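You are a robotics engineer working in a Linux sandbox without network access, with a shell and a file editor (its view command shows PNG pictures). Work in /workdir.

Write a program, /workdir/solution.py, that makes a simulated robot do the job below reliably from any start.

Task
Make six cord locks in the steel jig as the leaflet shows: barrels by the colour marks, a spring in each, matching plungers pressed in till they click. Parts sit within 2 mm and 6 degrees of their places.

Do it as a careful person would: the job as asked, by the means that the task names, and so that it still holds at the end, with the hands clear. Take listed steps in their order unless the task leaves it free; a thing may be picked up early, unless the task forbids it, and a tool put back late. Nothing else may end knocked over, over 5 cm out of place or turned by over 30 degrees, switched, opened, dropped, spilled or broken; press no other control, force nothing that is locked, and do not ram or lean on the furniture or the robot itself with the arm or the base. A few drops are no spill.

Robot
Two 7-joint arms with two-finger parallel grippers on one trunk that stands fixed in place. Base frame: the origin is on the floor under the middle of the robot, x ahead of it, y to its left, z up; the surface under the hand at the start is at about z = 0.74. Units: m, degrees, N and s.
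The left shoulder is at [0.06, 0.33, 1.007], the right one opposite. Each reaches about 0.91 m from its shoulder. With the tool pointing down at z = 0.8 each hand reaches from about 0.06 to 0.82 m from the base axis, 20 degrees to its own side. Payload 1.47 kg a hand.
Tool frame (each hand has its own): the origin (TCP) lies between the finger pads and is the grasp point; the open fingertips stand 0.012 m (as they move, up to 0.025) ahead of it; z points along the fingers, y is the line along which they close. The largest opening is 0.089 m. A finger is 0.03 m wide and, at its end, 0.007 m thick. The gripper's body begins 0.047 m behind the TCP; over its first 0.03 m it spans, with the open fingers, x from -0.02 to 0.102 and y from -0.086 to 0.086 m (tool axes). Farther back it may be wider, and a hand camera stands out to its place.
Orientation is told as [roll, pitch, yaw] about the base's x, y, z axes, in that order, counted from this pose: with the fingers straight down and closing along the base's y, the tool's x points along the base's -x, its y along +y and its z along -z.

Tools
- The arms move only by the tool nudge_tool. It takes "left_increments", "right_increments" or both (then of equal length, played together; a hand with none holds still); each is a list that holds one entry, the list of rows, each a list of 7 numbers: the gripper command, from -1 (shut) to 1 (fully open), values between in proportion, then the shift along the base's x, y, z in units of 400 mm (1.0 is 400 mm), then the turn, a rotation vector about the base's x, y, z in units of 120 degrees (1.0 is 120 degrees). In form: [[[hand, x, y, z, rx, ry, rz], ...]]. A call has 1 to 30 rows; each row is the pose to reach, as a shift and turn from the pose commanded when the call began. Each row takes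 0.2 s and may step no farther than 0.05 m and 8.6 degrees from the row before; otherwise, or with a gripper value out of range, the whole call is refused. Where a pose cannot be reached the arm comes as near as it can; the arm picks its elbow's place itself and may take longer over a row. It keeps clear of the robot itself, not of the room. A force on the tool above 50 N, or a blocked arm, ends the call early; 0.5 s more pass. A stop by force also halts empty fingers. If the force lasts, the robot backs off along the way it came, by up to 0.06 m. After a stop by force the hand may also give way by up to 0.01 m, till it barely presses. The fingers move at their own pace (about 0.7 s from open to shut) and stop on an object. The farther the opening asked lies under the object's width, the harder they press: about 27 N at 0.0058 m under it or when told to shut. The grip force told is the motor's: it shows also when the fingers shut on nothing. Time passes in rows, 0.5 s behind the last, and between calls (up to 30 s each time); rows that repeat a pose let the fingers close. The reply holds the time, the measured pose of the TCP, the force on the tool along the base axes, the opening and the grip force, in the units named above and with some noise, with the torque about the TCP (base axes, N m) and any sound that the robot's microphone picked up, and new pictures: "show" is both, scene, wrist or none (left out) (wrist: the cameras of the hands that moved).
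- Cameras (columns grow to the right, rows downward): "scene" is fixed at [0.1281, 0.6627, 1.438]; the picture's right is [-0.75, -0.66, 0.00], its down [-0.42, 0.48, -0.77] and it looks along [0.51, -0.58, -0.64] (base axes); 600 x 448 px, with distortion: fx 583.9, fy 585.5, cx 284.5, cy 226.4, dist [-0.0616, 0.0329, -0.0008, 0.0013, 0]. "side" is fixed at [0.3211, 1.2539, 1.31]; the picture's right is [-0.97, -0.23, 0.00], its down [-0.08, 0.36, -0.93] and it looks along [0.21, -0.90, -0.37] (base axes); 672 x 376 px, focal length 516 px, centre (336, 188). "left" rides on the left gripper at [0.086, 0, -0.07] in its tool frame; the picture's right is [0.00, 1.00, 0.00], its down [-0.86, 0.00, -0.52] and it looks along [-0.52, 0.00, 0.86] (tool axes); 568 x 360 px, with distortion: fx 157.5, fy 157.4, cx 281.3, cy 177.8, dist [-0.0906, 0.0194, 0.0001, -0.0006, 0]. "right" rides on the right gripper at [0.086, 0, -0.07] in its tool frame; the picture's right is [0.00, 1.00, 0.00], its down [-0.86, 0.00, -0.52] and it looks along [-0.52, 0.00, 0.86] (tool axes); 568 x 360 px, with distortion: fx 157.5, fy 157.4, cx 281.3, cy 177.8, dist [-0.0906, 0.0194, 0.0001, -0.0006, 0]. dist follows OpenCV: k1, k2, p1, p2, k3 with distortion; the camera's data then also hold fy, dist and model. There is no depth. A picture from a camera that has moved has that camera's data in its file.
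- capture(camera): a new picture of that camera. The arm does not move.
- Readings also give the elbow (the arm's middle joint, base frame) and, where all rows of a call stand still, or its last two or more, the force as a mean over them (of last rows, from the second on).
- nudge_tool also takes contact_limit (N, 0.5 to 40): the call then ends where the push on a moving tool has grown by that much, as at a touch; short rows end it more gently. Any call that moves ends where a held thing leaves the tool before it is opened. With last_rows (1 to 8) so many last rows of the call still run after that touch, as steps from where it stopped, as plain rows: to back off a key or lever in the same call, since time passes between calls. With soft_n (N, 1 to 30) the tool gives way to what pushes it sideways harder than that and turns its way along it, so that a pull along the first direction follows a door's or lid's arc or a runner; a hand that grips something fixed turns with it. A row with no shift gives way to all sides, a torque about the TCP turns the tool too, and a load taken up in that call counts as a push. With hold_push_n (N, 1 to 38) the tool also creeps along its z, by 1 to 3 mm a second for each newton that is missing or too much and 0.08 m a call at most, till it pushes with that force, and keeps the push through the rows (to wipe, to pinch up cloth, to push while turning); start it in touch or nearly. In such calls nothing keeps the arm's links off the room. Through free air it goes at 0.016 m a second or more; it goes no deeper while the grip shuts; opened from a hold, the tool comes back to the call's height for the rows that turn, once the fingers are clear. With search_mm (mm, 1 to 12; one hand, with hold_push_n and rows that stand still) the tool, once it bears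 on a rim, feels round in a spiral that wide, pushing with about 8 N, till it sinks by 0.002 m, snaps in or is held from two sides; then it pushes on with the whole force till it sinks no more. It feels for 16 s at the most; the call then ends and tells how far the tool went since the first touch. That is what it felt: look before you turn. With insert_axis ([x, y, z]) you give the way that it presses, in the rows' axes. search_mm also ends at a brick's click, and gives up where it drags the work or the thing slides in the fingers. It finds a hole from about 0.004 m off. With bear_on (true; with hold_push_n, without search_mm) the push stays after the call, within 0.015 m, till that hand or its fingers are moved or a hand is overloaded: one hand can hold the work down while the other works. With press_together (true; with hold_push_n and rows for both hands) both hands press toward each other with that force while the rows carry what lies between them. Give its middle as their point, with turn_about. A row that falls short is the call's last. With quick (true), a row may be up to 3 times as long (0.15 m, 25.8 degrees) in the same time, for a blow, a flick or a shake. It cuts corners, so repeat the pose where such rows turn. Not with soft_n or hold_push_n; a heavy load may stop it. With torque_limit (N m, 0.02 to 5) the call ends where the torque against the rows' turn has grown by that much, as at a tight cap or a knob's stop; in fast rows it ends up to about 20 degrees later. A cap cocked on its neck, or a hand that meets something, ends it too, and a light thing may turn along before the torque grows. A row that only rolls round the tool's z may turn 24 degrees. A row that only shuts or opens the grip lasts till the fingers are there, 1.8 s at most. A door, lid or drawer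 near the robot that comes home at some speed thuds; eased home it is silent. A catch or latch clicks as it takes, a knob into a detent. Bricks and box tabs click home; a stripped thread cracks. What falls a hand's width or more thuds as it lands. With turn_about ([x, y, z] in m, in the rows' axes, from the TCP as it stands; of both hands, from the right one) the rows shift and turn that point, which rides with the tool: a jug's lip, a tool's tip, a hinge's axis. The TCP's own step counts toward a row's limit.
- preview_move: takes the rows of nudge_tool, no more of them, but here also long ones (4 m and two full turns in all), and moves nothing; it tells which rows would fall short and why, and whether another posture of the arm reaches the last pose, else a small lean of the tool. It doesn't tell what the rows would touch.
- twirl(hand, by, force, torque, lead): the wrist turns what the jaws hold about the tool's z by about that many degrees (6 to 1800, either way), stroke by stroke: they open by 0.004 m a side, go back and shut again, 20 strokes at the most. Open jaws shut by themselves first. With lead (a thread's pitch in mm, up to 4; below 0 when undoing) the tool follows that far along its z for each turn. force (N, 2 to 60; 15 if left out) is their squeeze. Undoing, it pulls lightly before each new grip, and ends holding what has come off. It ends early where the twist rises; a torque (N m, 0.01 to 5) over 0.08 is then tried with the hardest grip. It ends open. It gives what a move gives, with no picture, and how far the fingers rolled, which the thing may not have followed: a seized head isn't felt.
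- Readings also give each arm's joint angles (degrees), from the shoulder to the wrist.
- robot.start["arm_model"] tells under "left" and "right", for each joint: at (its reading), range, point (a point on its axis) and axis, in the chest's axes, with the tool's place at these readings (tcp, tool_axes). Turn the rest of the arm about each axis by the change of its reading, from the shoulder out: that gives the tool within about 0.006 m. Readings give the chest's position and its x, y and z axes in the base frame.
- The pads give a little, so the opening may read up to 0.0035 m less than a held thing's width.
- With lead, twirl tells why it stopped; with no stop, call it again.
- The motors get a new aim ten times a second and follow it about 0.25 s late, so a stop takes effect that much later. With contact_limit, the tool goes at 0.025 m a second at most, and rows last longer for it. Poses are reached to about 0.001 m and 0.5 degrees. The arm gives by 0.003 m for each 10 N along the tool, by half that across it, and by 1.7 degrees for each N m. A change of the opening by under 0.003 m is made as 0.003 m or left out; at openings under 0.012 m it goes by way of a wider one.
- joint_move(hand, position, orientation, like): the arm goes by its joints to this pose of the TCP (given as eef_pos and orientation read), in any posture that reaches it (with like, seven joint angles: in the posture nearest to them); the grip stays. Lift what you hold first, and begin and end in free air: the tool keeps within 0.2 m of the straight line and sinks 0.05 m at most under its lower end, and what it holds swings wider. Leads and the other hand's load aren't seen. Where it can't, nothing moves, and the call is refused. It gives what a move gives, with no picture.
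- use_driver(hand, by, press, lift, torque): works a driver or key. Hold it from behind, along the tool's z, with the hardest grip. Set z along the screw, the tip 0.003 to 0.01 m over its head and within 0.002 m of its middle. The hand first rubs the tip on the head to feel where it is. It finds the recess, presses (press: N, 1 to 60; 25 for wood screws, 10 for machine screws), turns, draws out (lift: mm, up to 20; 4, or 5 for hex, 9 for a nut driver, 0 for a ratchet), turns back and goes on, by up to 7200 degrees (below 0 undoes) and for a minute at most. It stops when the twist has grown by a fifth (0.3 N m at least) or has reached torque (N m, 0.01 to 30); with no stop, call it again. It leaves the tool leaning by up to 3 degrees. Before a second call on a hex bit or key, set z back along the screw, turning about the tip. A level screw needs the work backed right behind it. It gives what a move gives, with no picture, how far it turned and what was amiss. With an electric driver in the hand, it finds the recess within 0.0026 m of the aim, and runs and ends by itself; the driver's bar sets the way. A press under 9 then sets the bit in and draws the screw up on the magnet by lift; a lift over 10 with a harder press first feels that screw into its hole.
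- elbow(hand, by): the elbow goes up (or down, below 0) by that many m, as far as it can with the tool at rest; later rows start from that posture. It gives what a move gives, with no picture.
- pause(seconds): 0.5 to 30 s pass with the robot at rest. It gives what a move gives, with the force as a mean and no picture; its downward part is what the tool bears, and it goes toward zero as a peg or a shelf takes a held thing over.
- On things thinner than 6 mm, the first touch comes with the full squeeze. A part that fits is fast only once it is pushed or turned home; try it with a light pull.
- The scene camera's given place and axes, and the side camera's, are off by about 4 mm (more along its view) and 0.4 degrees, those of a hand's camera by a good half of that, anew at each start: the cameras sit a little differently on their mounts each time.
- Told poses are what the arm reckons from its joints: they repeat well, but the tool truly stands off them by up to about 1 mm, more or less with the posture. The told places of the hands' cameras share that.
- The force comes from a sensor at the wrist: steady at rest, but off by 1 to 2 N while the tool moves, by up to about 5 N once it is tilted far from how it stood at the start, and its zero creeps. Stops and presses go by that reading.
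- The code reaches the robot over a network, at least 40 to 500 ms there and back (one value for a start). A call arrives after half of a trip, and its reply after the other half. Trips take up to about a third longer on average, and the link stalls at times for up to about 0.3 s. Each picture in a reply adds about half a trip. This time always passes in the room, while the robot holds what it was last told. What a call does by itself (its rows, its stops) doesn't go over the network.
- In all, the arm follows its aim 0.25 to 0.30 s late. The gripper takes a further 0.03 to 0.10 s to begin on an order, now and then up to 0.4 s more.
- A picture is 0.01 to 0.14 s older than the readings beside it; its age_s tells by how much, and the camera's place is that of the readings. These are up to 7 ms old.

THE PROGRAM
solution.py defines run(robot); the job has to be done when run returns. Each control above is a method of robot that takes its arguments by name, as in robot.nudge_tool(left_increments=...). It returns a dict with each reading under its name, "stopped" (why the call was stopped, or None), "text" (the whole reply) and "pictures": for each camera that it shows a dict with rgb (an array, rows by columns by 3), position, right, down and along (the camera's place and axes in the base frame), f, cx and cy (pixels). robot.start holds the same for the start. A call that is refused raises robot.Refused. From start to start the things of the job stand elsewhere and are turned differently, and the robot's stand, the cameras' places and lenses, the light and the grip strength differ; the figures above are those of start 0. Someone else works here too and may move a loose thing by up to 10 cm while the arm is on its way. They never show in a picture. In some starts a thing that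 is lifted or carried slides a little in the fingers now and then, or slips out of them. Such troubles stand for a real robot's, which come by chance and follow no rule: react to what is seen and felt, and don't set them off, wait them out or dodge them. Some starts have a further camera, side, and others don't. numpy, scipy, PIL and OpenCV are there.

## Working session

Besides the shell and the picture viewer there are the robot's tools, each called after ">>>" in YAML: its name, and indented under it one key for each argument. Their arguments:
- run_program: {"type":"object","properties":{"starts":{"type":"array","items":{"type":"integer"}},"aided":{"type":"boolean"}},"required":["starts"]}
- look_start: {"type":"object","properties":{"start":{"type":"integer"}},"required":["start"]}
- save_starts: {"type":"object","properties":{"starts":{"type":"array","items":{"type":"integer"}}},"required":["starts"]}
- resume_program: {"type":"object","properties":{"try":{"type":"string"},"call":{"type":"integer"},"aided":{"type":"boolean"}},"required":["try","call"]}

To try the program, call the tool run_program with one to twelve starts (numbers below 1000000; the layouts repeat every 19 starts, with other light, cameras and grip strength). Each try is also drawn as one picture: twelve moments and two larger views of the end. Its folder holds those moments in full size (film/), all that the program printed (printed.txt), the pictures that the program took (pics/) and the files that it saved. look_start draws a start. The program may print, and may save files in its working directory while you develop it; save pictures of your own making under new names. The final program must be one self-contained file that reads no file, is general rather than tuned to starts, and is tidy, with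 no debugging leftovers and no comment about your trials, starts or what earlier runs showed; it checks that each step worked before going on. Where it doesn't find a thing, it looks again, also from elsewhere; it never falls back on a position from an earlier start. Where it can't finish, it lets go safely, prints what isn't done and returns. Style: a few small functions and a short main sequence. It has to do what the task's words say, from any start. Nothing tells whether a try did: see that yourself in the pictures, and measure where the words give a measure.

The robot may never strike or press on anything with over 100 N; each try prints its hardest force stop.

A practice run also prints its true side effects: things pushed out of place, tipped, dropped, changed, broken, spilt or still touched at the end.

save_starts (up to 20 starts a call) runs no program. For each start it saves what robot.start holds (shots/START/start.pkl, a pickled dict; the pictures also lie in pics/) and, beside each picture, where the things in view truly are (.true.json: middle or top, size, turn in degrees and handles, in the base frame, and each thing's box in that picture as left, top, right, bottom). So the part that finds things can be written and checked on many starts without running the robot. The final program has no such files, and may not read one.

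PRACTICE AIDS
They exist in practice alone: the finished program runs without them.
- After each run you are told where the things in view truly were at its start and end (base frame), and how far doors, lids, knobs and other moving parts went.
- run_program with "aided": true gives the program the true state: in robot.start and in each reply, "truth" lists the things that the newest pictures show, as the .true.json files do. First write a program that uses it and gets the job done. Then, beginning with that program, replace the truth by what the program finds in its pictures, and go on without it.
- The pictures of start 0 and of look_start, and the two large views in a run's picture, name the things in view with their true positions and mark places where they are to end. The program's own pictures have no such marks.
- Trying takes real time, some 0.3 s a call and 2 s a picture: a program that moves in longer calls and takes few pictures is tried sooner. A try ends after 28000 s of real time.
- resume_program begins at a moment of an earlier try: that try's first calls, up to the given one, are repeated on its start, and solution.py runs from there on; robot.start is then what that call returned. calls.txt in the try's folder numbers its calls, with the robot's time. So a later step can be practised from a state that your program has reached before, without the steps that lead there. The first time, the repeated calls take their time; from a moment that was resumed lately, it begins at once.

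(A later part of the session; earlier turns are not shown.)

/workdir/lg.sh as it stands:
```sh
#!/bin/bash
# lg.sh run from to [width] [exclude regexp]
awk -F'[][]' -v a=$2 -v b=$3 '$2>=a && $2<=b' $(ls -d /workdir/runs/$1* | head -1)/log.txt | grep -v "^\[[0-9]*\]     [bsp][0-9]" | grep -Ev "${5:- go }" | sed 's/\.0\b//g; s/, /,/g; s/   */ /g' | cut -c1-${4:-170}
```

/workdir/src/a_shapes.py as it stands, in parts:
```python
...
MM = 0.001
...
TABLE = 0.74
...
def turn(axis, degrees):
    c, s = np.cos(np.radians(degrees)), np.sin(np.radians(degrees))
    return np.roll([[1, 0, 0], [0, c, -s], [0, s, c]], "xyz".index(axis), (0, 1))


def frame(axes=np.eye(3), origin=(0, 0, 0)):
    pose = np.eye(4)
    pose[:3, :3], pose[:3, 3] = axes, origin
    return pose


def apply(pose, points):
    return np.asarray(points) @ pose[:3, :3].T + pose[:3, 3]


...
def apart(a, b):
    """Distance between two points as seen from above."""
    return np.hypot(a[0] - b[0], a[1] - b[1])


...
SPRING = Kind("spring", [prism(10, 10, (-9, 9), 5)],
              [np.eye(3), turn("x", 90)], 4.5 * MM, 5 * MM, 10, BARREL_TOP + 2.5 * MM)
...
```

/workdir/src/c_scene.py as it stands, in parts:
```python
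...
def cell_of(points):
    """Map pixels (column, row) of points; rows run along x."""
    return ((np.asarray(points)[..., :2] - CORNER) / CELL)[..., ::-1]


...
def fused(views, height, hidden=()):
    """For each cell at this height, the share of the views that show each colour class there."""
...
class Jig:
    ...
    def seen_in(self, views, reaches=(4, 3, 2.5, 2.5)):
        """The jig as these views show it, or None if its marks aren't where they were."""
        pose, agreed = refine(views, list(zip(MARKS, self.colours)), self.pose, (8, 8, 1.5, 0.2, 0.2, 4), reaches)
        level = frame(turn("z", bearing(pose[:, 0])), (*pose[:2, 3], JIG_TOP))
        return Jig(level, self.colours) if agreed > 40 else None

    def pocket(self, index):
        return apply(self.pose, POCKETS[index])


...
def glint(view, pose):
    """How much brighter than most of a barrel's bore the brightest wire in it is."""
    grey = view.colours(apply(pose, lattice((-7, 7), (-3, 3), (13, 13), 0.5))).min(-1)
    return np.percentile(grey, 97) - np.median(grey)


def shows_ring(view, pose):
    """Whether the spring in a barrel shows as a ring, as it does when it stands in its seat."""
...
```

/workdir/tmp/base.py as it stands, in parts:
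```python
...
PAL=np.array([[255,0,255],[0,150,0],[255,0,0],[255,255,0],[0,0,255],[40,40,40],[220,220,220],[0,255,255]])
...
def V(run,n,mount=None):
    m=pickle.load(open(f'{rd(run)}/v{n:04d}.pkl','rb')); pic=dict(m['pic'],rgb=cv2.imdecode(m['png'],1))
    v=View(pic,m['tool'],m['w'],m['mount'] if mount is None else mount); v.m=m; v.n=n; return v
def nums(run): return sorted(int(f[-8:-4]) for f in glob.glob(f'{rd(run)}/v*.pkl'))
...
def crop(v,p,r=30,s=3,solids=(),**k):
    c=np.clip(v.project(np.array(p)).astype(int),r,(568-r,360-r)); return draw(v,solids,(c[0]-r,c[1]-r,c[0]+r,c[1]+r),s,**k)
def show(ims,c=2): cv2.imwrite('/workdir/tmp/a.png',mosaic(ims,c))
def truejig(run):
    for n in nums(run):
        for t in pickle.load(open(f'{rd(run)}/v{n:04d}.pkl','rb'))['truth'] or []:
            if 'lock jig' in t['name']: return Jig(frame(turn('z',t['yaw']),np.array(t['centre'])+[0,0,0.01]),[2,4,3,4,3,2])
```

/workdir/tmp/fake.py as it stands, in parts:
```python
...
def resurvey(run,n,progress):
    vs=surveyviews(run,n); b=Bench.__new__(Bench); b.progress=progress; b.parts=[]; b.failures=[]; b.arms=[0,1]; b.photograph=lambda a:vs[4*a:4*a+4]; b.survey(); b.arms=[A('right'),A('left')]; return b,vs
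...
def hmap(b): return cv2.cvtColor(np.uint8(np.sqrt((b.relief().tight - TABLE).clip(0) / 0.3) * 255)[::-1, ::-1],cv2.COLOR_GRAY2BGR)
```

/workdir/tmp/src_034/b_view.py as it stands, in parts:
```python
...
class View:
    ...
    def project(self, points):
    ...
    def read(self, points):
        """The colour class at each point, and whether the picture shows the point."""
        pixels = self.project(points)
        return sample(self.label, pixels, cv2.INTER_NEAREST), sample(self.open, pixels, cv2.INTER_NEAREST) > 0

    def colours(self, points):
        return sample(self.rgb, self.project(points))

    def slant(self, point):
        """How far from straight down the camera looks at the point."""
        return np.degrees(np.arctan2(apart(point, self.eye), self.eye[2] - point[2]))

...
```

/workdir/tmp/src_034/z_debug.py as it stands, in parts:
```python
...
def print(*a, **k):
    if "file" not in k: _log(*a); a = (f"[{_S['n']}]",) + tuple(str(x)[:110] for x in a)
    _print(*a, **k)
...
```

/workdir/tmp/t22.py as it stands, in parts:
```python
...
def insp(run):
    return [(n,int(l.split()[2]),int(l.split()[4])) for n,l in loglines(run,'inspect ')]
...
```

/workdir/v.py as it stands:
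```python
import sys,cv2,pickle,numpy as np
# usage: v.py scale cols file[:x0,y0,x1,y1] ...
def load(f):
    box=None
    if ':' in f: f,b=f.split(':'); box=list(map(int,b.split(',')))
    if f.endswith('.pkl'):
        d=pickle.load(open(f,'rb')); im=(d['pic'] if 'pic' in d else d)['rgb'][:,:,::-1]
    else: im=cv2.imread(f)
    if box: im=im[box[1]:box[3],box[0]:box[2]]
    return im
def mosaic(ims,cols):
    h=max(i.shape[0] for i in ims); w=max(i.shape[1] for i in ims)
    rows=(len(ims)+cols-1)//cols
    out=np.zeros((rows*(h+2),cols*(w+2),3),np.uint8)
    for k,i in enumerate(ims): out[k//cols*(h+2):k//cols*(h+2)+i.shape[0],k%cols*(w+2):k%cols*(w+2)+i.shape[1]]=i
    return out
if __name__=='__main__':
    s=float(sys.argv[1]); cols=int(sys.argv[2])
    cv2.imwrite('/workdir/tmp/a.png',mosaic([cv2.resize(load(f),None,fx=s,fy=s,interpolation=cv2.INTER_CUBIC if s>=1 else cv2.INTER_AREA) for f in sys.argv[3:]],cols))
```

```bash
cd /workdir; ./lg.sh 037_start51 365 452 200;  grep -A1 "survey jig" runs/037_start51/log.txt | grep -v survey | tail -6
```

```text
[368] seen plunger3@[440.9,20,747.7] up=[-0.69,0.7,0.19] yaw=-136 q=0.91 TRUE yellplunger d=[0.1,-0,0.3] yaw=-136 tilt=79
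[370] lower f=4 short=0 [428.7,32.6,768.5,-45,50] F [-0.4,0.4,-0.4] w 34.7
[374] lower f=4 short=1 [452,8,774.8,-45,-29] F [-0.7,0.3,1.7] w 26
[376] CHOOSE plunger3@[440.4,20,754.5] up=[-0,0,1] yaw=-135 q=0.91 left [440.4,20,779.5,45,0] cost 0.7 pocket 4
[378] straighten l J [-23,-23,-1,141,0,62,-23]
[382] seen plunger3@[440.1,18.9,754.1] up=[0,0,-1] yaw=44 q=0.36 TRUE yellplunger d=[65.9,50.1,-0.1] yaw=-126 tilt=0
[382] seen plunger3@[430.4,30,751.8] up=[-0.85,-0.49,0.19] yaw=-150 q=0.00 TRUE yellplunger d=[75.6,39,2.2] yaw=-126 tilt=0
[382] Trouble: the plunger isn't where it seemed to be
[386] straighten l J [-24,-23,0,141,0,62,-23]
[396] straighten r J [-23,-23,0,141,0,62,-23]
[404] survey jig [621.4,222.2,760] -25.5 [2,4,3,4,3,2] board 1 progress [3,3,3,2,2,3] {'barrel': 0,'spring': 9,'plunger': 2} mounts [[1.6,-0.7,0.6],[-0.2,0.3,2.8]]
[404] CHOOSE plunger3@[506.2,68.7,753.8] up=[0,0,1] yaw=58 q=0.88 left [506.2,68.7,778.8,58,0] cost 0.8 pocket 4
[408] seen plunger3@[505.6,68.6,753.8] up=[0,0,1] yaw=55 q=0.91 TRUE yellplunger d=[0.4,0.4,0.2] yaw=-126 tilt=0
[410] lower f=4 short=0 [505.6,68.6,778.8,55,0] F [-0.4,0.3,-0.8] w 26.9
[414] in hand TRUE yellplunger d=[-0,-0.4,-0.1] yaw=155 tilt=1 w 17.9
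[414] inspect 4 -> 2 
[416] in hand TRUE yellplunger d=[0,0,0] yaw=155 tilt=0 w 17.9
[417] line_up [0,0,-0]
[418] lower f=4 short=2.3 [683.2,200.1,810.4,-25,0] F [0,0.3,0.1] stop w 17.9
[422] inspect 4 -> 3 TRUE yellplunger d=[0.9,0.1,1] yaw=155 tilt=0
[426] reply: ['heard: snap']
[426] lower f=22 short=20.3 [683.6,199.9,822.5,-25,-0] F [-1.3,0.4,1.3] stop w 0
[427] CHOOSE nothing
[427] Trouble: no plunger is in sight that a hand can take
[432] straighten l J [-23,-23,0,141,0,62,-24]
[442] straighten r J [-22,-23,-2,140,-1,62,-23]
[450] survey jig [621.3,221.8,760] -25.7 [2,4,3,4,3,2] board 1 progress [3,3,3,2,3,3] {'barrel': 0,'spring': 2,'plunger': 1} mounts [[1.6,-0.9,0.7],[-0.2,0,2.8]]
[450] CHOOSE nothing
[450] Trouble: no plunger is in sight that a hand can take
--
[604]     p4L(644,111); s7(202,-262); s7L(204,-326); s7L(216,-219); s7L(869,-410); s7(214,-380); s7L(214,-349)
--
[626]     p4L(643,112); s7L(211,-81); s7L(259,-184); s7L(869,-415)
--
[648]     p4L(643,112); s7L(271,108); s7L(204,-91); s7L(204,-301); s7L(869,-399); s7(197,-141); s7L(223,-51)
```

```bash
cd /workdir; ./lg.sh 037_start48 125 145 200; echo ...; ./lg.sh 037_start48 470 570 200
```

```text
[128] seen spring7@[667.7,124.6,749] up=[0,0,1] yaw=0 q=0.70 TRUE larg spring d=[0.3,0.4,0] yaw=135 tilt=0
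[130] lower f=4 short=0 [665.8,131.4,775.1,-75,-10] F [-0.2,0,0.4] w 19.2
[134] in hand TRUE larg spring d=[0.5,0.6,-0.2] yaw=114 tilt=1 w 10
[134] inspect 0 -> 1 
[136] in hand TRUE larg spring d=[0.2,1,-0.2] yaw=114 tilt=1 w 10
[137] line_up [0.4,-0,-0]
[138] lower f=4 short=0 [556.8,221.3,807.9,-96,-10] F [-0.1,0,0.2] w 10
[142] Trouble: the spring has jammed in pocket 1
...
[470] lower f=4 short=0 [439.6,15.5,767,-90,10] F [0.8,-0.6,-0.2] w 29.2
[472] CHOOSE plunger2@[852,38.1,747.3] up=[-0.8,0.56,0.19] yaw=-125 q=0.83 left [837.5,48.2,768,-35,50] cost 4.3 pocket None
[476] seen plunger2@[851.6,39.2,747.8] up=[-0.82,0.53,0.19] yaw=-123 q=0.86 TRUE red plunger d=[0.4,0.8,0.2] yaw=-123 tilt=79
[478] lower f=4 short=0 [836.8,48.8,768.5,-33,50] F [1.8,-3.2,-0.7] w 34.8
[482] lower f=4 short=0.5 [412.1,107.9,774.8,-45,-29] F [-1.7,0.8,3.4] w 25.9
[484] CHOOSE plunger2@[399.9,120,754.1] up=[-0,0,1] yaw=-135 q=0.86 left [399.9,120,779.1,45,0] cost 0.6 pocket 0
[489] seen plunger2@[399.6,119.8,753.9] up=[0,0,1] yaw=45 q=0.88 TRUE red plunger d=[0.4,0.2,0.1] yaw=-135 tilt=0
[491] lower f=4 short=0 [399.6,119.8,778.9,45,-0] F [-0.2,-0.3,0.1] w 26.6
[495] in hand TRUE red plunger d=[0.5,-0.4,0.1] yaw=174 tilt=1 w 18.1
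[495] inspect 0 -> 2 
[497] in hand TRUE red plunger d=[0.7,0.3,0.6] yaw=173 tilt=0 w 18.1
[498] line_up [0,0.1,0]
[499] lower f=4 short=8.9 [555.8,213.4,816.4,-6,0] F [0.3,-0.5,0.6] stop w 18.1
[500] lower f=4 short=8.1 [555.8,213.4,815.6,-6,0] F [-0.1,-0.4,0.8] stop w 18.1
[504] lean [6.9,-0.7,0]
[504] Trouble: the barrel leans in pocket 1
[508] straighten l J [-23,-23,0,141,0,62,-24]
[518] straighten r J [-21,-23,-2,140,-1,62,-23]
[526] survey jig [665.2,195.8,760] -6.1 [2,4,3,4,3,2] board 1 progress [3,3,3,3,2,2] {'barrel': 0,'spring': 4,'plunger': 2} mounts [[0.8,0.7,5.5],[-0.4,1.3,0.9]]
[528] lower f=4 short=8.1 [563.4,212.8,821.9,-96,-0] F [-0.2,-0.5,1.3] stop w 39.6
[529] lower f=4 short=7.3 [563.4,212.8,821.1,-96,-0] F [-1,-0.2,1.6] stop w 39.6
[535] lean [7.6,-0.8,0]
[535] Trouble: the barrel leans in pocket 1
[539] straighten l J [-23,-23,-1,141,0,62,-24]
[549] straighten r J [-22,-23,-2,140,-1,62,-23]
[557] survey jig [664.8,195.6,760] -6.1 [2,4,3,4,3,2] board 1 progress [3,3,3,3,2,2] {'barrel': 0,'spring': 5,'plunger': 2} mounts [[0.4,1,5.6],[-0.3,1.3,1.1]]
[559] lower f=4 short=8.4 [563.7,212.5,822.2,84,-0] F [-0.4,0,0.7] stop w 39.2
[560] lower f=4 short=6.8 [563.7,212.5,820.6,84,-0] F [-1,-0.3,1.5] stop w 39.6
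[566] lean [6.9,-0.7,0]
[566] Trouble: the barrel leans in pocket 1
[570] straighten l J [-23,-23,0,141,0,62,-24]
```

```bash
cd /workdir; ./lg.sh 037_start48 142 345 190 | grep -E "CHOOSE|Trouble|inspect|in hand|line_up|survey|feel" | head -70
```

```text
[142] Trouble: the spring has jammed in pocket 1
[164] survey jig [665.1,195.9,760] -6.1 [2,4,3,4,3,2] board 1 progress [0,1,1,1,1,1] {'barrel': 1,'spring': 9,'plunger': 6} mounts [[0.8,0.8,5.7],[-0.2,1.4,0.4]]
[164] CHOOSE barrel2@[555.8,213.7,765] up=[0,0,1] yaw=-6 q=1.00 left [544.6,214.9,788.2,-6,60] cost 7.1 pocket None
[176] CHOOSE barrel2@[400.5,140.1,755.6] up=[0.98,0,0.17] yaw=-2 q=0.81 left [393.6,140.1,769.9,0,0] cost 10.2 pocket None
[182] CHOOSE barrel2@[402.4,140.1,752.7] up=[1,0.01,0] yaw=-2 q=0.85 left [395.4,140,768.2,1,0] cost 10.2 pocket None
[221] survey jig [665,196.1,760] -6 [2,4,3,4,3,2] board 1 progress [0,1,1,1,1,1] {'barrel': 1,'spring': 8,'plunger': 6} mounts [[0.7,0.7,5.6],[-0.2,1.3,1.1]]
[221] CHOOSE barrel2@[380.4,19.5,752.6] up=[-0.68,-0.74,0] yaw=149 q=0.80 right [368,6,768.9,48,60] cost 4.6 pocket None
[235] CHOOSE barrel2@[360.5,0.2,755.9] up=[-0,-0,1] yaw=-135 q=0.88 left [360.5,0.2,778.4,-135,0] cost 0.8 pocket 0
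[249] in hand TRUE red barrel d=[0.9,-0.3,0.3] yaw=174 tilt=0 w 18.1
[249] inspect 0 -> 0 
[253] feel short=0.4 [555.6,213.5,787.8,-6,0]
[257] inspect 0 -> 2 TRUE larg spring d=[-0.9,0.5,8] yaw=125 tilt=30
[257] CHOOSE spring7@[507.9,117.1,749] up=[0,0,1] yaw=0 q=0.77 left [507.9,117.1,772.9,-30,0] cost 0.7 pocket 1
[267] in hand TRUE larg spring d=[0,-0,-0.1] yaw=-11 tilt=0 w 10
[267] inspect 1 -> 1 
[269] in hand TRUE larg spring d=[-0.2,0.5,0.3] yaw=-11 tilt=0 w 10
[270] line_up [0.6,-0.1,0]
[275] inspect 1 -> 2 TRUE larg spring d=[1.1,-0.3,0] yaw=-20 tilt=0
[275] CHOOSE spring7@[468.4,-15.8,749] up=[0,0,1] yaw=0 q=0.79 left [468.4,-15.8,772.9,-45,0] cost 0.9 pocket 2
[285] in hand TRUE larg spring d=[0.6,-0.6,-0.1] yaw=119 tilt=1 w 10
[285] inspect 2 -> 1 
[287] in hand TRUE larg spring d=[-0.3,-1.1,0.1] yaw=119 tilt=0 w 10
[288] line_up [0,0,0]
[293] inspect 2 -> 2 TRUE larg spring d=[0.3,-0.8,0] yaw=129 tilt=0
[293] CHOOSE spring7@[542.6,-120.3,749] up=[0,0,1] yaw=0 q=0.82 left [542.6,-120.3,772.9,-45,0] cost 1.9 pocket 3
[297] Trouble: the spring isn't where it seemed to be
[319] survey jig [665.2,195.6,760] -6.1 [2,4,3,4,3,2] board 1 progress [2,2,2,1,1,1] {'barrel': 0,'spring': 4,'plunger': 6} mounts [[1.2,0.7,5.6],[0,1.2,1]]
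[319] CHOOSE spring7@[571.8,-68.6,749] up=[0,0,1] yaw=0 q=0.76 left [571.8,-68.6,772.9,-0,0] cost 1.5 pocket 3
[329] in hand TRUE larg spring d=[0.1,-0.6,0.5] yaw=-42 tilt=0 w 10
[329] inspect 3 -> 1 
[331] in hand TRUE larg spring d=[0.4,0.2,-0.2] yaw=-42 tilt=0 w 10
[332] line_up [0.4,-0,-0]
[337] inspect 3 -> 2 TRUE larg spring d=[-0,-0.1,0] yaw=-52 tilt=0
[337] CHOOSE spring7@[617.9,-40.5,756] up=[0,0,1] yaw=0 q=0.60 left [617.9,-40.5,779.9,-0,0] cost 1.6 pocket 4
```

```bash
cd /workdir; ./lg.sh 037_start48 164 258 170 "straighten|NOTHING"
```

```text
[164] survey jig [665.1,195.9,760] -6.1 [2,4,3,4,3,2] board 1 progress [0,1,1,1,1,1] {'barrel': 1,'spring': 9,'plunger': 6} mounts [[0.8,0.8,5.7],[-0.2,1.4,0.4]]
[164] CHOOSE barrel2@[555.8,213.7,765] up=[0,0,1] yaw=-6 q=1.00 left [544.6,214.9,788.2,-6,60] cost 7.1 pocket None
[165] go l [483.7,221.4,842,-6,10] J [51,0,-37,143,-3,27,11]
[167] go l [544.6,214.9,818.2,-6,60] J [60,43,-43,153,2,-62,33]
[168] seen barrel2@[555.5,214,765] up=[0,-0,1] yaw=-4 q=0.81 TRUE red barrel d=[0.5,-0,-0] yaw=174 tilt=0
[169] go l [544.2,214.9,818.2,-4,60] J [62,42,-43,154,5,-60,33]
[170] lower f=4 short=0 [544.2,214.9,788.3,-4,60] F [0.9,-3.8,-0.3] w 27.4
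[173] go l [420.8,140,800.8,-0,-20] J [78,30,-58,122,35,67,-2]
[174] lower f=4 short=0.6 [420.8,140,770.4,-0,-20] F [-0.2,0,0.5] stop w 18.1
[176] CHOOSE barrel2@[400.5,140.1,755.6] up=[0.98,0,0.17] yaw=-2 q=0.81 left [393.6,140.1,769.9,0,0] cost 10.2 pocket None
[177] go l [380,470,960.1,0,-0] J [117,28,-145,140,17,65,-38]
[179] go l [314.5,140.1,842,-0,0] J [0,-22,39,157,20,42,22]
[181] go l [393.6,140.1,799.9,-0,0] J [-10,3,40,146,-3,32,32]
[182] seen barrel2@[402.4,140.1,752.7] up=[1,0.01,0] yaw=-2 q=0.85 TRUE red barrel d=[-0.4,-0.1,0.3] yaw=7 tilt=90
[182] CHOOSE barrel2@[402.4,140.1,752.7] up=[1,0.01,0] yaw=-2 q=0.85 left [395.4,140,768.2,1,0] cost 10.2 pocket None
[183] go l [316.4,139.1,842,1,-0] J [0,-21,39,156,20,42,22]
[185] go l [395.4,140,798.2,1,0] J [-10,3,40,146,-4,31,34]
[186] seen barrel2@[402.4,140.2,752.6] up=[1,0.01,0] yaw=21 q=0.84 TRUE red barrel d=[-0.4,-0.2,0.4] yaw=7 tilt=90
[187] go l [395.5,140.1,798.2,1,0] J [-10,3,40,146,-4,31,34]
[188] lower f=4 short=0 [395.5,140.1,768.1,1,0] F [0,0,-0.1] w 27.4
[191] go l [392.7,140,783.1,0,-0] J [-10,6,38,147,-7,28,36]
[192] go l [392.7,140,783.1,-0,-0] J [-10,6,38,146,-8,29,36]
[195] go l [385.2,25.2,798.1,-135,-0] J [1,16,42,133,-18,36,-78]
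[196] lower f=4 short=0.1 [385.2,25.2,767.2,-135,-0] F [0.3,-0.4,0.4] stop w 18.1
[202] go l [380,470,960.1,-0,-0] J [-47,-25,21,140,10,63,-32]
[204] go r [389.3,-230.3,870,0,10] J [-5,-24,25,159,13,34,9]
[206] go r [629.3,-230.3,870,-0,30] J [-13,16,21,126,-44,12,47]
[208] go r [629.3,9.7,870,-0,30] J [15,32,22,100,-53,34,72]
[210] go r [389.3,9.7,870,0,10] J [10,5,38,131,-17,39,61]
[212] go r [380,-470,960,0,-0] J [-14,-23,-9,140,-4,63,-20]
[214] go l [393.3,483.5,870,0,10] J [-22,-17,-5,154,6,34,-31]
[216] go l [633.3,483.5,870,-0,30] J [-16,17,2,123,31,12,-43]
[218] go l [633.3,223.5,870,0,30] J [35,17,-24,128,0,8,14]
[220] go l [393.3,223.5,870,0,10] J [45,-23,-28,157,-24,36,37]
[221] survey jig [665,196.1,760] -6 [2,4,3,4,3,2] board 1 progress [0,1,1,1,1,1] {'barrel': 1,'spring': 8,'plunger': 6} mounts [[0.7,0.7,5.6],[-0.2,1.3,1.1]]
[221] CHOOSE barrel2@[380.4,19.5,752.6] up=[-0.68,-0.74,0] yaw=149 q=0.80 right [368,6,768.9,48,60] cost 4.6 pocket None
[222] go l [380,470,960,-0,-0] J [32,-36,-48,139,-28,69,1]
[224] go r [331.4,-34,842,48,10] J [11,-8,38,151,10,26,-8]
[226] go r [368,6,798.9,47,60] J [64,39,-17,158,-3,-76,12]
[227] seen barrel2@[380.5,18.6,752.9] up=[-0.71,-0.7,-0] yaw=-11 q=0.88 TRUE red barrel d=[0.5,1.4,0.1] yaw=-129 tilt=90
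[228] go r [367.5,5.7,798.9,45,60] J [66,39,-16,158,3,-75,12]
[229] lower f=4 short=0 [367.5,5.7,769.2,45,60] F [0,0.1,-0.3] w 26.6
[232] go r [371.4,11.4,803.5,45,-30] J [16,41,38,95,-20,83,17]
[233] lower f=4 short=1.3 [371.4,11.4,773.8,45,-30] F [0.1,0,0.9] stop w 18.1
[235] CHOOSE barrel2@[360.5,0.2,755.9] up=[-0,-0,1] yaw=-135 q=0.88 left [360.5,0.2,778.4,-135,0] cost 0.8 pocket 0
[236] go r [380,-470,960.2,0,-0] J [-30,-23,6,140,3,63,-26]
[239] go l [421.1,60.7,842,-135,0] J [19,7,18,131,-3,42,-96]
[241] go l [360.5,0.2,808.4,-135,-0] J [25,11,22,133,-8,37,-82]
[242] seen barrel2@[360.7,1.2,754.8] up=[-0,-0,1] yaw=45 q=0.82 TRUE red barrel d=[-0.7,-1.2,0.2] yaw=45 tilt=0
[243] go l [360.7,1.2,808.4,-135,-0] J [25,11,22,133,-8,37,-82]
[244] lower f=4 short=0 [360.7,1.2,777.3,-135,-0] F [-0.2,-0.3,0] w 26.6
[248] go l [470.7,222.5,856,-6,-0] J [8,1,7,135,0,44,9]
[249] in hand TRUE red barrel d=[0.9,-0.3,0.3] yaw=174 tilt=0 w 18.1
[249] inspect 0 -> 0 
[250] go l [555.8,213.5,809.4,-6,0] J [8,20,6,119,-3,41,9]
[251] lower f=4 short=10.2 [555.8,213.5,794.6,-6,0] F [0.1,-0.4,0] stop w 18.1
[252] lower f=4 short=10.1 [555.8,213.5,794.5,-6,0] F [-0.1,-0.4,-0.1] stop w 18.1
[253] reply: ['the left tool went since the first touch: [-0.0007,0.0007,-0.0077]','stopped in row 3 (left hand): it sank and bears again,or is held from two sides; the c
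[253] feel short=0.4 [555.6,213.5,787.8,-6,0]
[256] go l [470.5,222.7,841.6,-6,0] J [8,2,7,137,-1,40,9]
[257] inspect 0 -> 2 TRUE larg spring d=[-0.9,0.5,8] yaw=125 tilt=30
[257] CHOOSE spring7@[507.9,117.1,749] up=[0,0,1] yaw=0 q=0.77 left [507.9,117.1,772.9,-30,0] cost 0.7 pocket 1
[258] go l [433.4,160.1,842,-30,-0] J [13,0,12,139,0,41,-5]
```

```bash
cd /workdir; ./lg.sh 037_start56 185 300 170 "straighten| go " | head -50
```

```text
[185] seen spring7@[551.7,58.6,756] up=[0,0,1] yaw=0 q=0.69 TRUE larg spring d=[0.3,0.4,0] yaw=59 tilt=0
[187] lower f=4 short=0 [551.7,58.6,779.9,-0,-0] F [0.2,0.3,-0.2] w 18.9
[191] in hand TRUE larg spring d=[0.7,1,0.2] yaw=132 tilt=0 w 9.9
[191] inspect 2 -> 1 
[193] in hand TRUE larg spring d=[-0.2,1,0.4] yaw=132 tilt=1 w 9.9
[194] line_up [0.3,-0.1,0]
[195] lower f=4 short=0 [622.3,299.4,805.7,73,-0] F [0,-0.1,0.1] w 9.9
[199] Trouble: the spring has jammed in pocket 3
[221] survey jig [601.5,311.8,760] 163.3 [2,4,3,4,3,2] board 1 progress [2,2,0,1,1,1] {'barrel': 1,'spring': 6,'plunger': 6} mounts [[-1,2,2.4],[2.3,-0.6,-3.1]]
[221] CHOOSE barrel3@[621.7,299.1,765] up=[0,0,1] yaw=163 q=1.00 left [610.9,302.4,788.2,-17,60] cost 7.1 pocket None
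[225] seen barrel3@[619.2,300.1,765] up=[-0,0,1] yaw=167 q=0.81 TRUE yell barrel d=[1.8,-0.1,-0] yaw=164 tilt=0
[227] lower f=4 short=0 [608.2,302.5,788.3,-13,60] F [0.8,0.3,-0.5] w 26.4
[231] lower f=4 short=2.7 [441.1,140,772.1,0,-20] F [-0.5,-0.1,1.2] stop w 18
[233] CHOOSE barrel3@[420.4,139.9,757.7] up=[0.98,-0,0.18] yaw=-178 q=0.81 left [413.5,139.9,771.9,-0,0] cost 10.3 pocket None
[237] seen barrel3@[422.1,139.7,752.7] up=[1,0.01,0] yaw=-3 q=0.87 TRUE yell barrel d=[-0.1,0.3,0.3] yaw=1 tilt=90
[237] CHOOSE barrel3@[422.1,139.7,752.7] up=[1,0.01,0] yaw=-3 q=0.87 left [403.8,139.6,768.9,0,60] cost 4.6 pocket None
[241] seen barrel3@[422,139.5,752.8] up=[1,0,0] yaw=-2 q=0.93 TRUE yell barrel d=[0,0.5,0.2] yaw=1 tilt=90
[243] lower f=4 short=0.2 [403.6,139.7,769.3,0,60] F [0.8,0.6,-0.9] w 27.3
[251] lower f=4 short=0 [440,158.8,769.1,-89,59] F [0.5,-0.5,1.5] w 18
[276] survey jig [601.3,311.8,760] 163.3 [2,4,3,4,3,2] board 1 progress [2,2,0,1,1,1] {'barrel': 1,'spring': 9,'plunger': 6} mounts [[-0.9,1.9,2.4],[2.2,-0.7,-2.8]]
[276] CHOOSE barrel3@[439.6,139.3,752.8] up=[-0.01,-1,0] yaw=-159 q=0.88 right [439.4,120.9,769,89,60] cost 5.9 pocket None
[283] seen barrel3@[441.8,139.1,752.9] up=[0.01,-1,-0] yaw=92 q=0.87 TRUE yell barrel d=[-1.8,-0.1,0.1] yaw=-93 tilt=90
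[285] lower f=4 short=0 [442.1,120.4,769.1,91,60] F [0.9,1.4,1.6] w 26.7
[290] lower f=4 short=1.4 [391.3,-128.7,773.8,45,-30] F [0.4,1.2,-0.1] stop w 18
[292] CHOOSE barrel3@[380.3,-139.6,755.9] up=[-0,0,1] yaw=-135 q=0.87 left [380.3,-139.6,778.4,-135,0] cost 2 pocket 2
[299] seen barrel3@[381.1,-138,754.8] up=[-0,-0,1] yaw=44 q=0.92 TRUE yell barrel d=[-1.1,-1,0.2] yaw=45 tilt=0
```

```bash
cd /workdir; cat tmp/fake.py; cat > tmp/t60.py <<'E'
exec(open('/workdir/tmp/base.py').read())
run='037_start51'
print([n for n in nums(run) if 425<n<452])
ims=[]
for n in [n for n in nums(run) if 425<n<452]:
    v=V(run,n); p=np.array([0.643,0.113,0.748])
    if v.slant(p)<58: ims.append(crop(v,p,60,3))
run='037_start42'
for n in [n for n in nums(run) if 335<n<357]:
    v=V(run,n); p=np.array([0.668,-0.175,0.763])
    if v.slant(p)<58: ims+= [crop(v,p,30,6),crop(v,p,30,6,lab=True)]
show(ims,4)
E
python3 tmp/t60.py
```

```text
__name__='x'
exec(open('/workdir/tmp/t13.py').read())
class A(Arm):
    def __init__(s,side): s.side,s.sign=side,1 if side=='left' else -1; s.shoulder=np.array([0.06,0.33*s.sign,1.007]); s.aim=s.home=np.array([0.38,0.47*s.sign,0.96,0,0]); s.load=None; s.opening=0.03
def resurvey(run,n,progress):
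    vs=surveyviews(run,n); b=Bench.__new__(Bench); b.progress=progress; b.parts=[]; b.failures=[]; b.arms=[0,1]; b.photograph=lambda a:vs[4*a:4*a+4]; b.survey(); b.arms=[A('right'),A('left')]; return b,vs
def aimtxt(a): return np.round(a*[1000,1000,1000,1,1]).astype(int).tolist()
def plantxt(r): return 'nothing' if r is None else f"{r[0].kind.name[0]}{r[0].colour} {r[1].arm.side} {aimtxt(r[1].aim)} cost {r[1].cost:.1f} pocket {r[2]}"
def hmap(b): return cv2.cvtColor(np.uint8(np.sqrt((b.relief().tight - TABLE).clip(0) / 0.3) * 255)[::-1, ::-1],cv2.COLOR_GRAY2BGR)
[434, 436, 438, 440, 444, 446, 448, 450]
```

View /workdir/tmp/a.png

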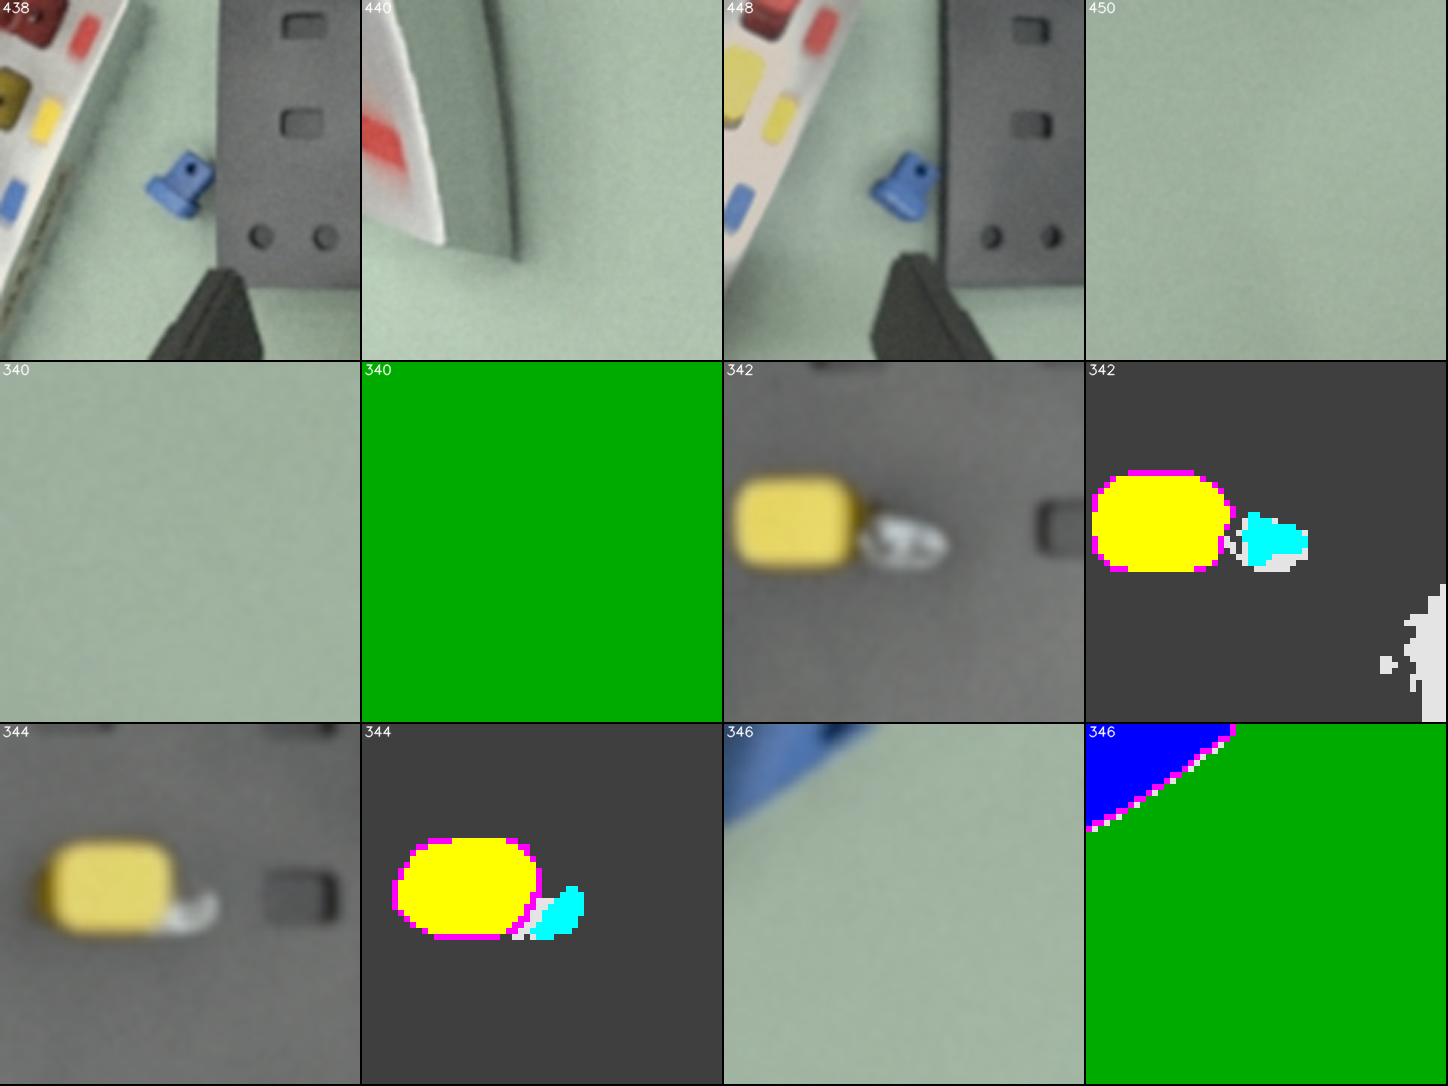

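```bash
cd /workdir; cat tmp/t13.py | head -20; cat > tmp/t61.py <<'E'
exec(open('/workdir/tmp/fake.py').read())
ims=[]
for run,n,prog in (('037_start42',356,[2,2,2,2,2,1]),('037_start45',376,[3,3,1,2,2,2])):
    b,vs=resurvey(run,n,prog)
    sh=fused(vs,TABLE+6*MM)
    im=np.uint8((sh@PAL)[...,::-1]); 
    for p in b.parts:
        if p.kind is SPRING: cv2.circle(im,tuple(int(x) for x in cell_of(p.place)),9,(0,0,255),1)
    ims.append(im[::-1,::-1].copy()); ims.append(hmap(b))
    print([(np.round(p.place*1000).tolist(),round(p.quality,2)) for p in b.parts if p.kind is SPRING])
show(ims,2)
E
python3 tmp/t61.py
```

```text
exec(open('/workdir/tmp/base.py').read())
def surveyviews(run,n):
    ns=[k for k in nums(run) if k<=n][-8:]; vs=[V(run,k) for k in ns]
    out=[]
    for g in (vs[:4],vs[4:]):
        e=mount_error(g); out+=[V(run,v.n,v.m['mount']@e) for v in g]
    return out
def resurvey(run,n,progress):
    vs=surveyviews(run,n); b=Bench.__new__(Bench); b.progress=progress; b.arms=[0,1]; b.photograph=lambda a:vs[4*a:4*a+4]; b.survey(); return b,vs
def short(b): return "; ".join(f"{p.kind.name[0]}{p.colour}{'' if p.upright else 'L'}({p.place[0]*1000:.0f},{p.place[1]*1000:.0f})" for p in b.parts)
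if __name__=='__main__':
    b,vs=resurvey('008_start17',177,[1,1,1,0,1,1]); print(short(b))
    p=np.array([0.77,0.196,0.749]); r=identify(vs,BLUE,p,(TABLE,)); print(r[0].kind.name,r[0].pose,r[1])
    vv=sorted(vs,key=lambda v:v.slant(p))[:2]
    ims=[crop(v,p,50,3,r[0].solids,lab=l) for v in vv for l in (False,True)]
    H=np.uint8(np.sqrt((b.relief().tight - TABLE).clip(0) / 0.3) * 255)[::-1, ::-1]
    ims.append(cv2.cvtColor(H[20:320,200:500],cv2.COLOR_GRAY2BGR))
    top=cv2.imread('tmp/b.png')[:906]
    im=mosaic(ims,5); top=cv2.resize(top,None,fx=.75,fy=.75,interpolation=cv2.INTER_AREA)
    out=np.zeros((top.shape[0]+im.shape[0],im.shape[1],3),np.uint8); out[:top.shape[0],:top.shape[1]]=top; out[top.shape[0]:]=im; cv2.imwrite('tmp/a.png',out)
[([248.0, -24.0, 745.0], 0.63), ([871.0, -511.0, 745.0], 0.52), ([871.0, -553.0, 745.0], 0.51)]
[([209.0, -270.0, 745.0], 0.65), ([201.0, -220.0, 745.0], 0.6), ([870.0, -509.0, 745.0], 0.55), ([250.0, 156.0, 745.0], 0.54), ([213.0, -106.0, 745.0], 0.53), ([204.0, 435.0, 749.0], 0.52), ([870.0, -560.0, 745.0], 0.51), ([203.0, 230.0, 745.0], 0.51), ([196.0, 158.0, 745.0], 0.5), ([211.0, -70.0, 745.0], 0.5), ([738.0, -221.0, 759.0], 0.5)]
```

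View /workdir/tmp/a.png

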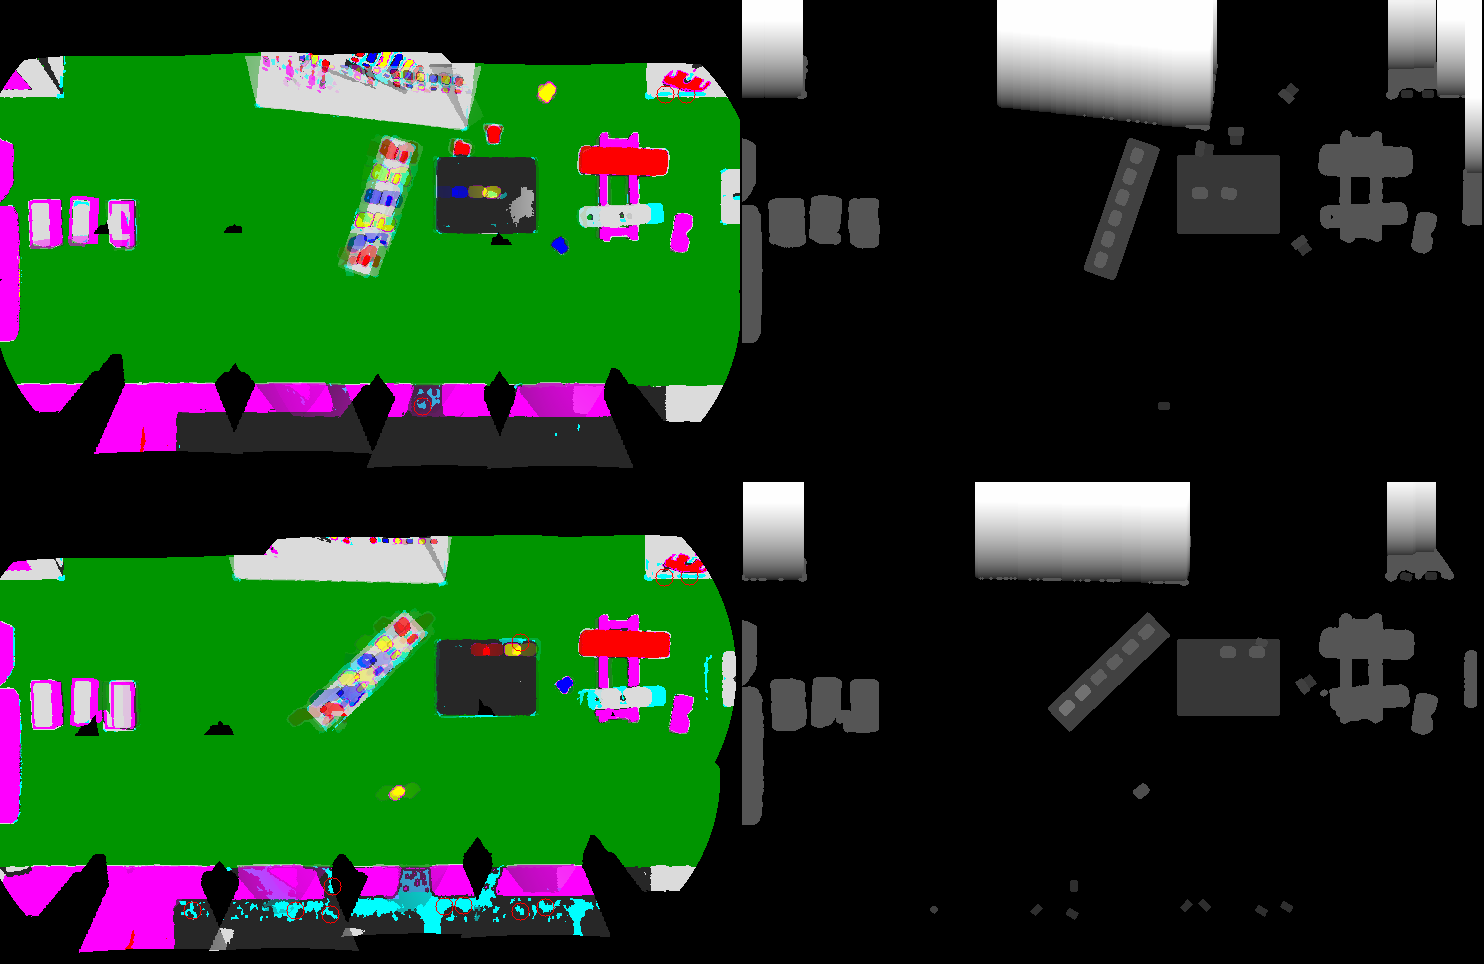

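```bash
cd /workdir; cat > tmp/t62.py <<'E'
exec(open('/workdir/tmp/base.py').read())
import os
from multiprocessing import Pool
def one(d):
    run=os.path.basename(d); out=[]
    if not os.path.exists(d+'/log.txt'): return out
    tj=truejig(run)
    if tj is None: return out
    L=open(d+'/log.txt').read().split('\n'); have=set(nums(run)); cols=None
    for l in L:
        m=re.match(r'\[(\d+)\] survey jig \[.*?\] (\S+) (\[.*?\])',l)
        if m: cols=eval(m.group(3)); yaw=float(m.group(2))
        m=re.match(r'\[(\d+)\] +inspect (\d) -> (\d)',l) or re.match(r'\[(\d+)\] Trouble: the spring has jammed in pocket (\d)()',l)
        if not m or int(m.group(1)) not in have or cols is None: continue
        n,i=int(m.group(1)),int(m.group(2))-(m.group(3)==''); r=int(m.group(3) or 9)
        if r in (0,3): continue
        v=V(run,n)
        for t in v.m['truth'] or []:
            if 'lock jig' in t['name']: tj=Jig(frame(turn('z',t['yaw']),np.array(t['centre'])+[0,0,0.01]),cols)
        j=Jig(tj.pose,cols).seen_in([v])
        if j is None: continue
        pose=frame(j.pose[:3,:3],j.pocket(i))
        sp=[t for t in v.m['truth'] or [] if 'spring' in t['name'] and apart(t['centre'],j.pocket(i))<0.006 and t['centre'][2]<0.78]
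        lab=0 if not sp else 1 if sp[0]['centre'][2]<0.7625 else 2
        c=v.project(j.pocket(i)+[0,0,0.02]).astype(int)
        g=np.stack(np.meshgrid(np.arange(-16,16.1,.5),np.arange(-12,12.1,.5)),-1)
        patches_={z:v.colours(apply(pose,np.concatenate([g,np.full(g.shape[:2]+(1,),z)],-1)*MM)) for z in (10,20)}
        out.append(dict(run=run,n=n,i=i,r=r,lab=lab,col=cols[i],glint=glint(v,pose),ring=shows_ring(v,pose),slant=v.slant(j.pocket(i)+[0,0,.02]),dist=np.linalg.norm(v.eye-j.pocket(i)),p=patches_,pose=pose,load=v.m['load'] and v.m['load'][0]))
    return out
ds=[d for d in sorted(glob.glob('/workdir/runs/0*')) if int(os.path.basename(d)[:3])>=17]
with Pool(8) as P: D=sum(P.map(one,ds),[])
pickle.dump(D,open('/workdir/tmp/insp.pkl','wb'))
print(len(D))
for lab in (0,1,2):
    for col in (2,3,4):
        g=sorted(d['glint'] for d in D if d['lab']==lab and d['col']==col)
        if g: print(lab,col,len(g),np.round(g[:6]).tolist(),np.round(np.median(g)),np.round(g[-6:]).tolist(), 'ring',sum(d['ring'] for d in D if d['lab']==lab and d['col']==col))
E
nproc; time python3 tmp/t62.py
```

```text
2
575
0 2 92 [3.0, 5.0, 5.0, 5.0, 5.0, 5.0] 9.0 [15.0, 16.0, 16.0, 16.0, 16.0, 21.0] ring 0
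0 3 89 [4.0, 5.0, 5.0, 5.0, 6.0, 6.0] 9.0 [14.0, 15.0, 15.0, 15.0, 17.0, 17.0] ring 1
0 4 90 [3.0, 3.0, 4.0, 4.0, 4.0, 4.0] 8.0 [15.0, 15.0, 16.0, 17.0, 18.0, 22.0] ring 0
1 2 81 [33.0, 34.0, 35.0, 37.0, 37.0, 39.0] 66.0 [96.0, 97.0, 100.0, 108.0, 140.0, 143.0] ring 81
1 3 88 [21.0, 30.0, 31.0, 35.0, 35.0, 35.0] 60.0 [86.0, 87.0, 100.0, 101.0, 105.0, 106.0] ring 87
1 4 88 [32.0, 34.0, 36.0, 37.0, 37.0, 38.0] 61.0 [87.0, 90.0, 96.0, 98.0, 99.0, 112.0] ring 88
2 2 28 [46.0, 47.0, 48.0, 49.0, 56.0, 57.0] 64.0 [78.0, 79.0, 80.0, 82.0, 96.0, 120.0] ring 3
2 3 6 [42.0, 43.0, 57.0, 61.0, 64.0, 75.0] 59.0 [42.0, 43.0, 57.0, 61.0, 64.0, 75.0] ring 0
2 4 13 [47.0, 50.0, 59.0, 61.0, 63.0, 64.0] 64.0 [69.0, 74.0, 76.0, 85.0, 86.0, 86.0] ring 0
real	0m24.495s
user	0m46.537s
sys	0m1.306s
```

```bash
cd /workdir; cat > tmp/t63.py <<'E'
exec(open('/workdir/tmp/base.py').read())
D=pickle.load(open('tmp/insp.pkl','rb'))
def tile(d):
    im=np.clip((np.clip(d['p'][10][...,::-1],0,255)/255.)**0.75*255,0,255).astype(np.uint8); im=cv2.resize(im,None,fx=2.6,fy=2.6,interpolation=cv2.INTER_CUBIC)
    cv2.putText(im,f"{d['run'][1:3]}s{d['run'][9:]} {d['n']} L{d['lab']} g{d['glint']:.0f} r{int(d['ring'])} {d['slant']:.0f}",(2,12),0,0.36,(255,255,255),1,cv2.LINE_AA); return im
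S=lambda lab,rev: sorted([d for d in D if d['lab']==lab],key=lambda d:d['glint'],reverse=rev)
ims=[tile(d) for d in S(0,True)[:8]+S(1,False)[:16]]
J=[d for d in D if d['lab']==2]
ims+=[tile(d) for d in sorted(J,key=lambda d:-d['ring'])[:8]+J[8::5]]
show(ims,8)
print([(d['run'],d['n']) for d in J if d['ring']])
E
python3 tmp/t63.py
```

```text
Traceback (most recent call last):
  File "/workdir/tmp/t63.py", line 9, in <module>
    ims+=[tile(d) for d in sorted(J,key=lambda d:-d['ring'])[:8]+J[8::5]]
                           ~~~~~~^^^^^^^^^^^^^^^^^^^^^^^^^^^
  File "/workdir/tmp/t63.py", line 9, in <lambda>
    ims+=[tile(d) for d in sorted(J,key=lambda d:-d['ring'])[:8]+J[8::5]]
                                                 ^^^^^^^^^^
TypeError: The numpy boolean negative, the `-` operator, is not supported, use the `~` operator or the logical_not function instead.
```

View /workdir/tmp/a.png

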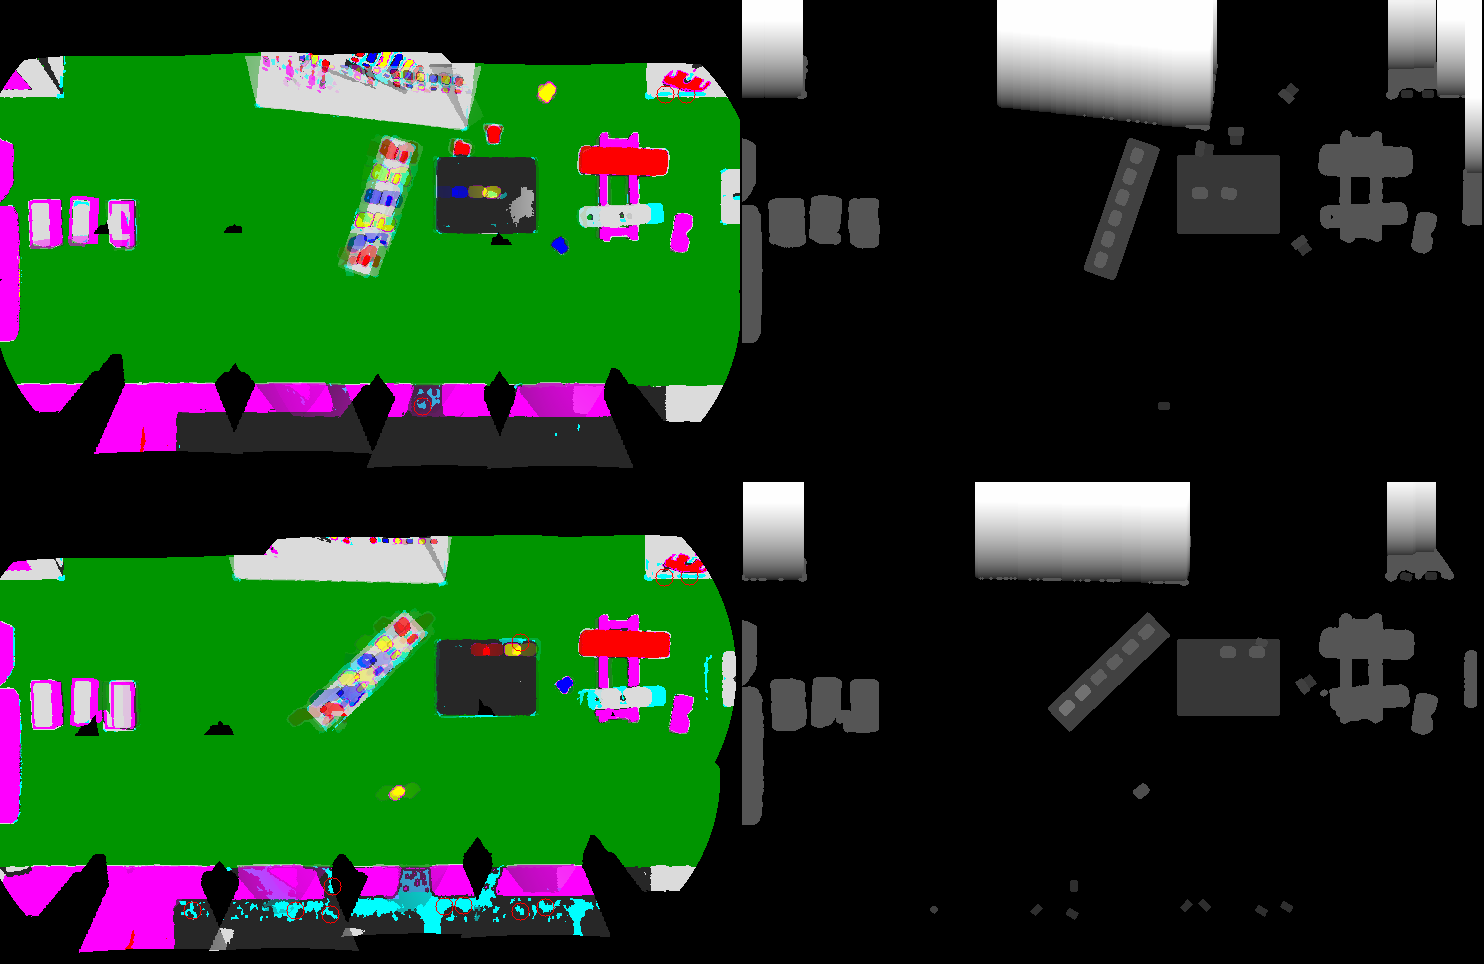

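```bash
cd /workdir; sed -i "s/-d\['ring'\])/-int(d['ring']))/" tmp/t63.py; python3 tmp/t63.py
```

```text
[('037_start48', 257), ('037_start48', 495), ('037_start48', 716)]
```

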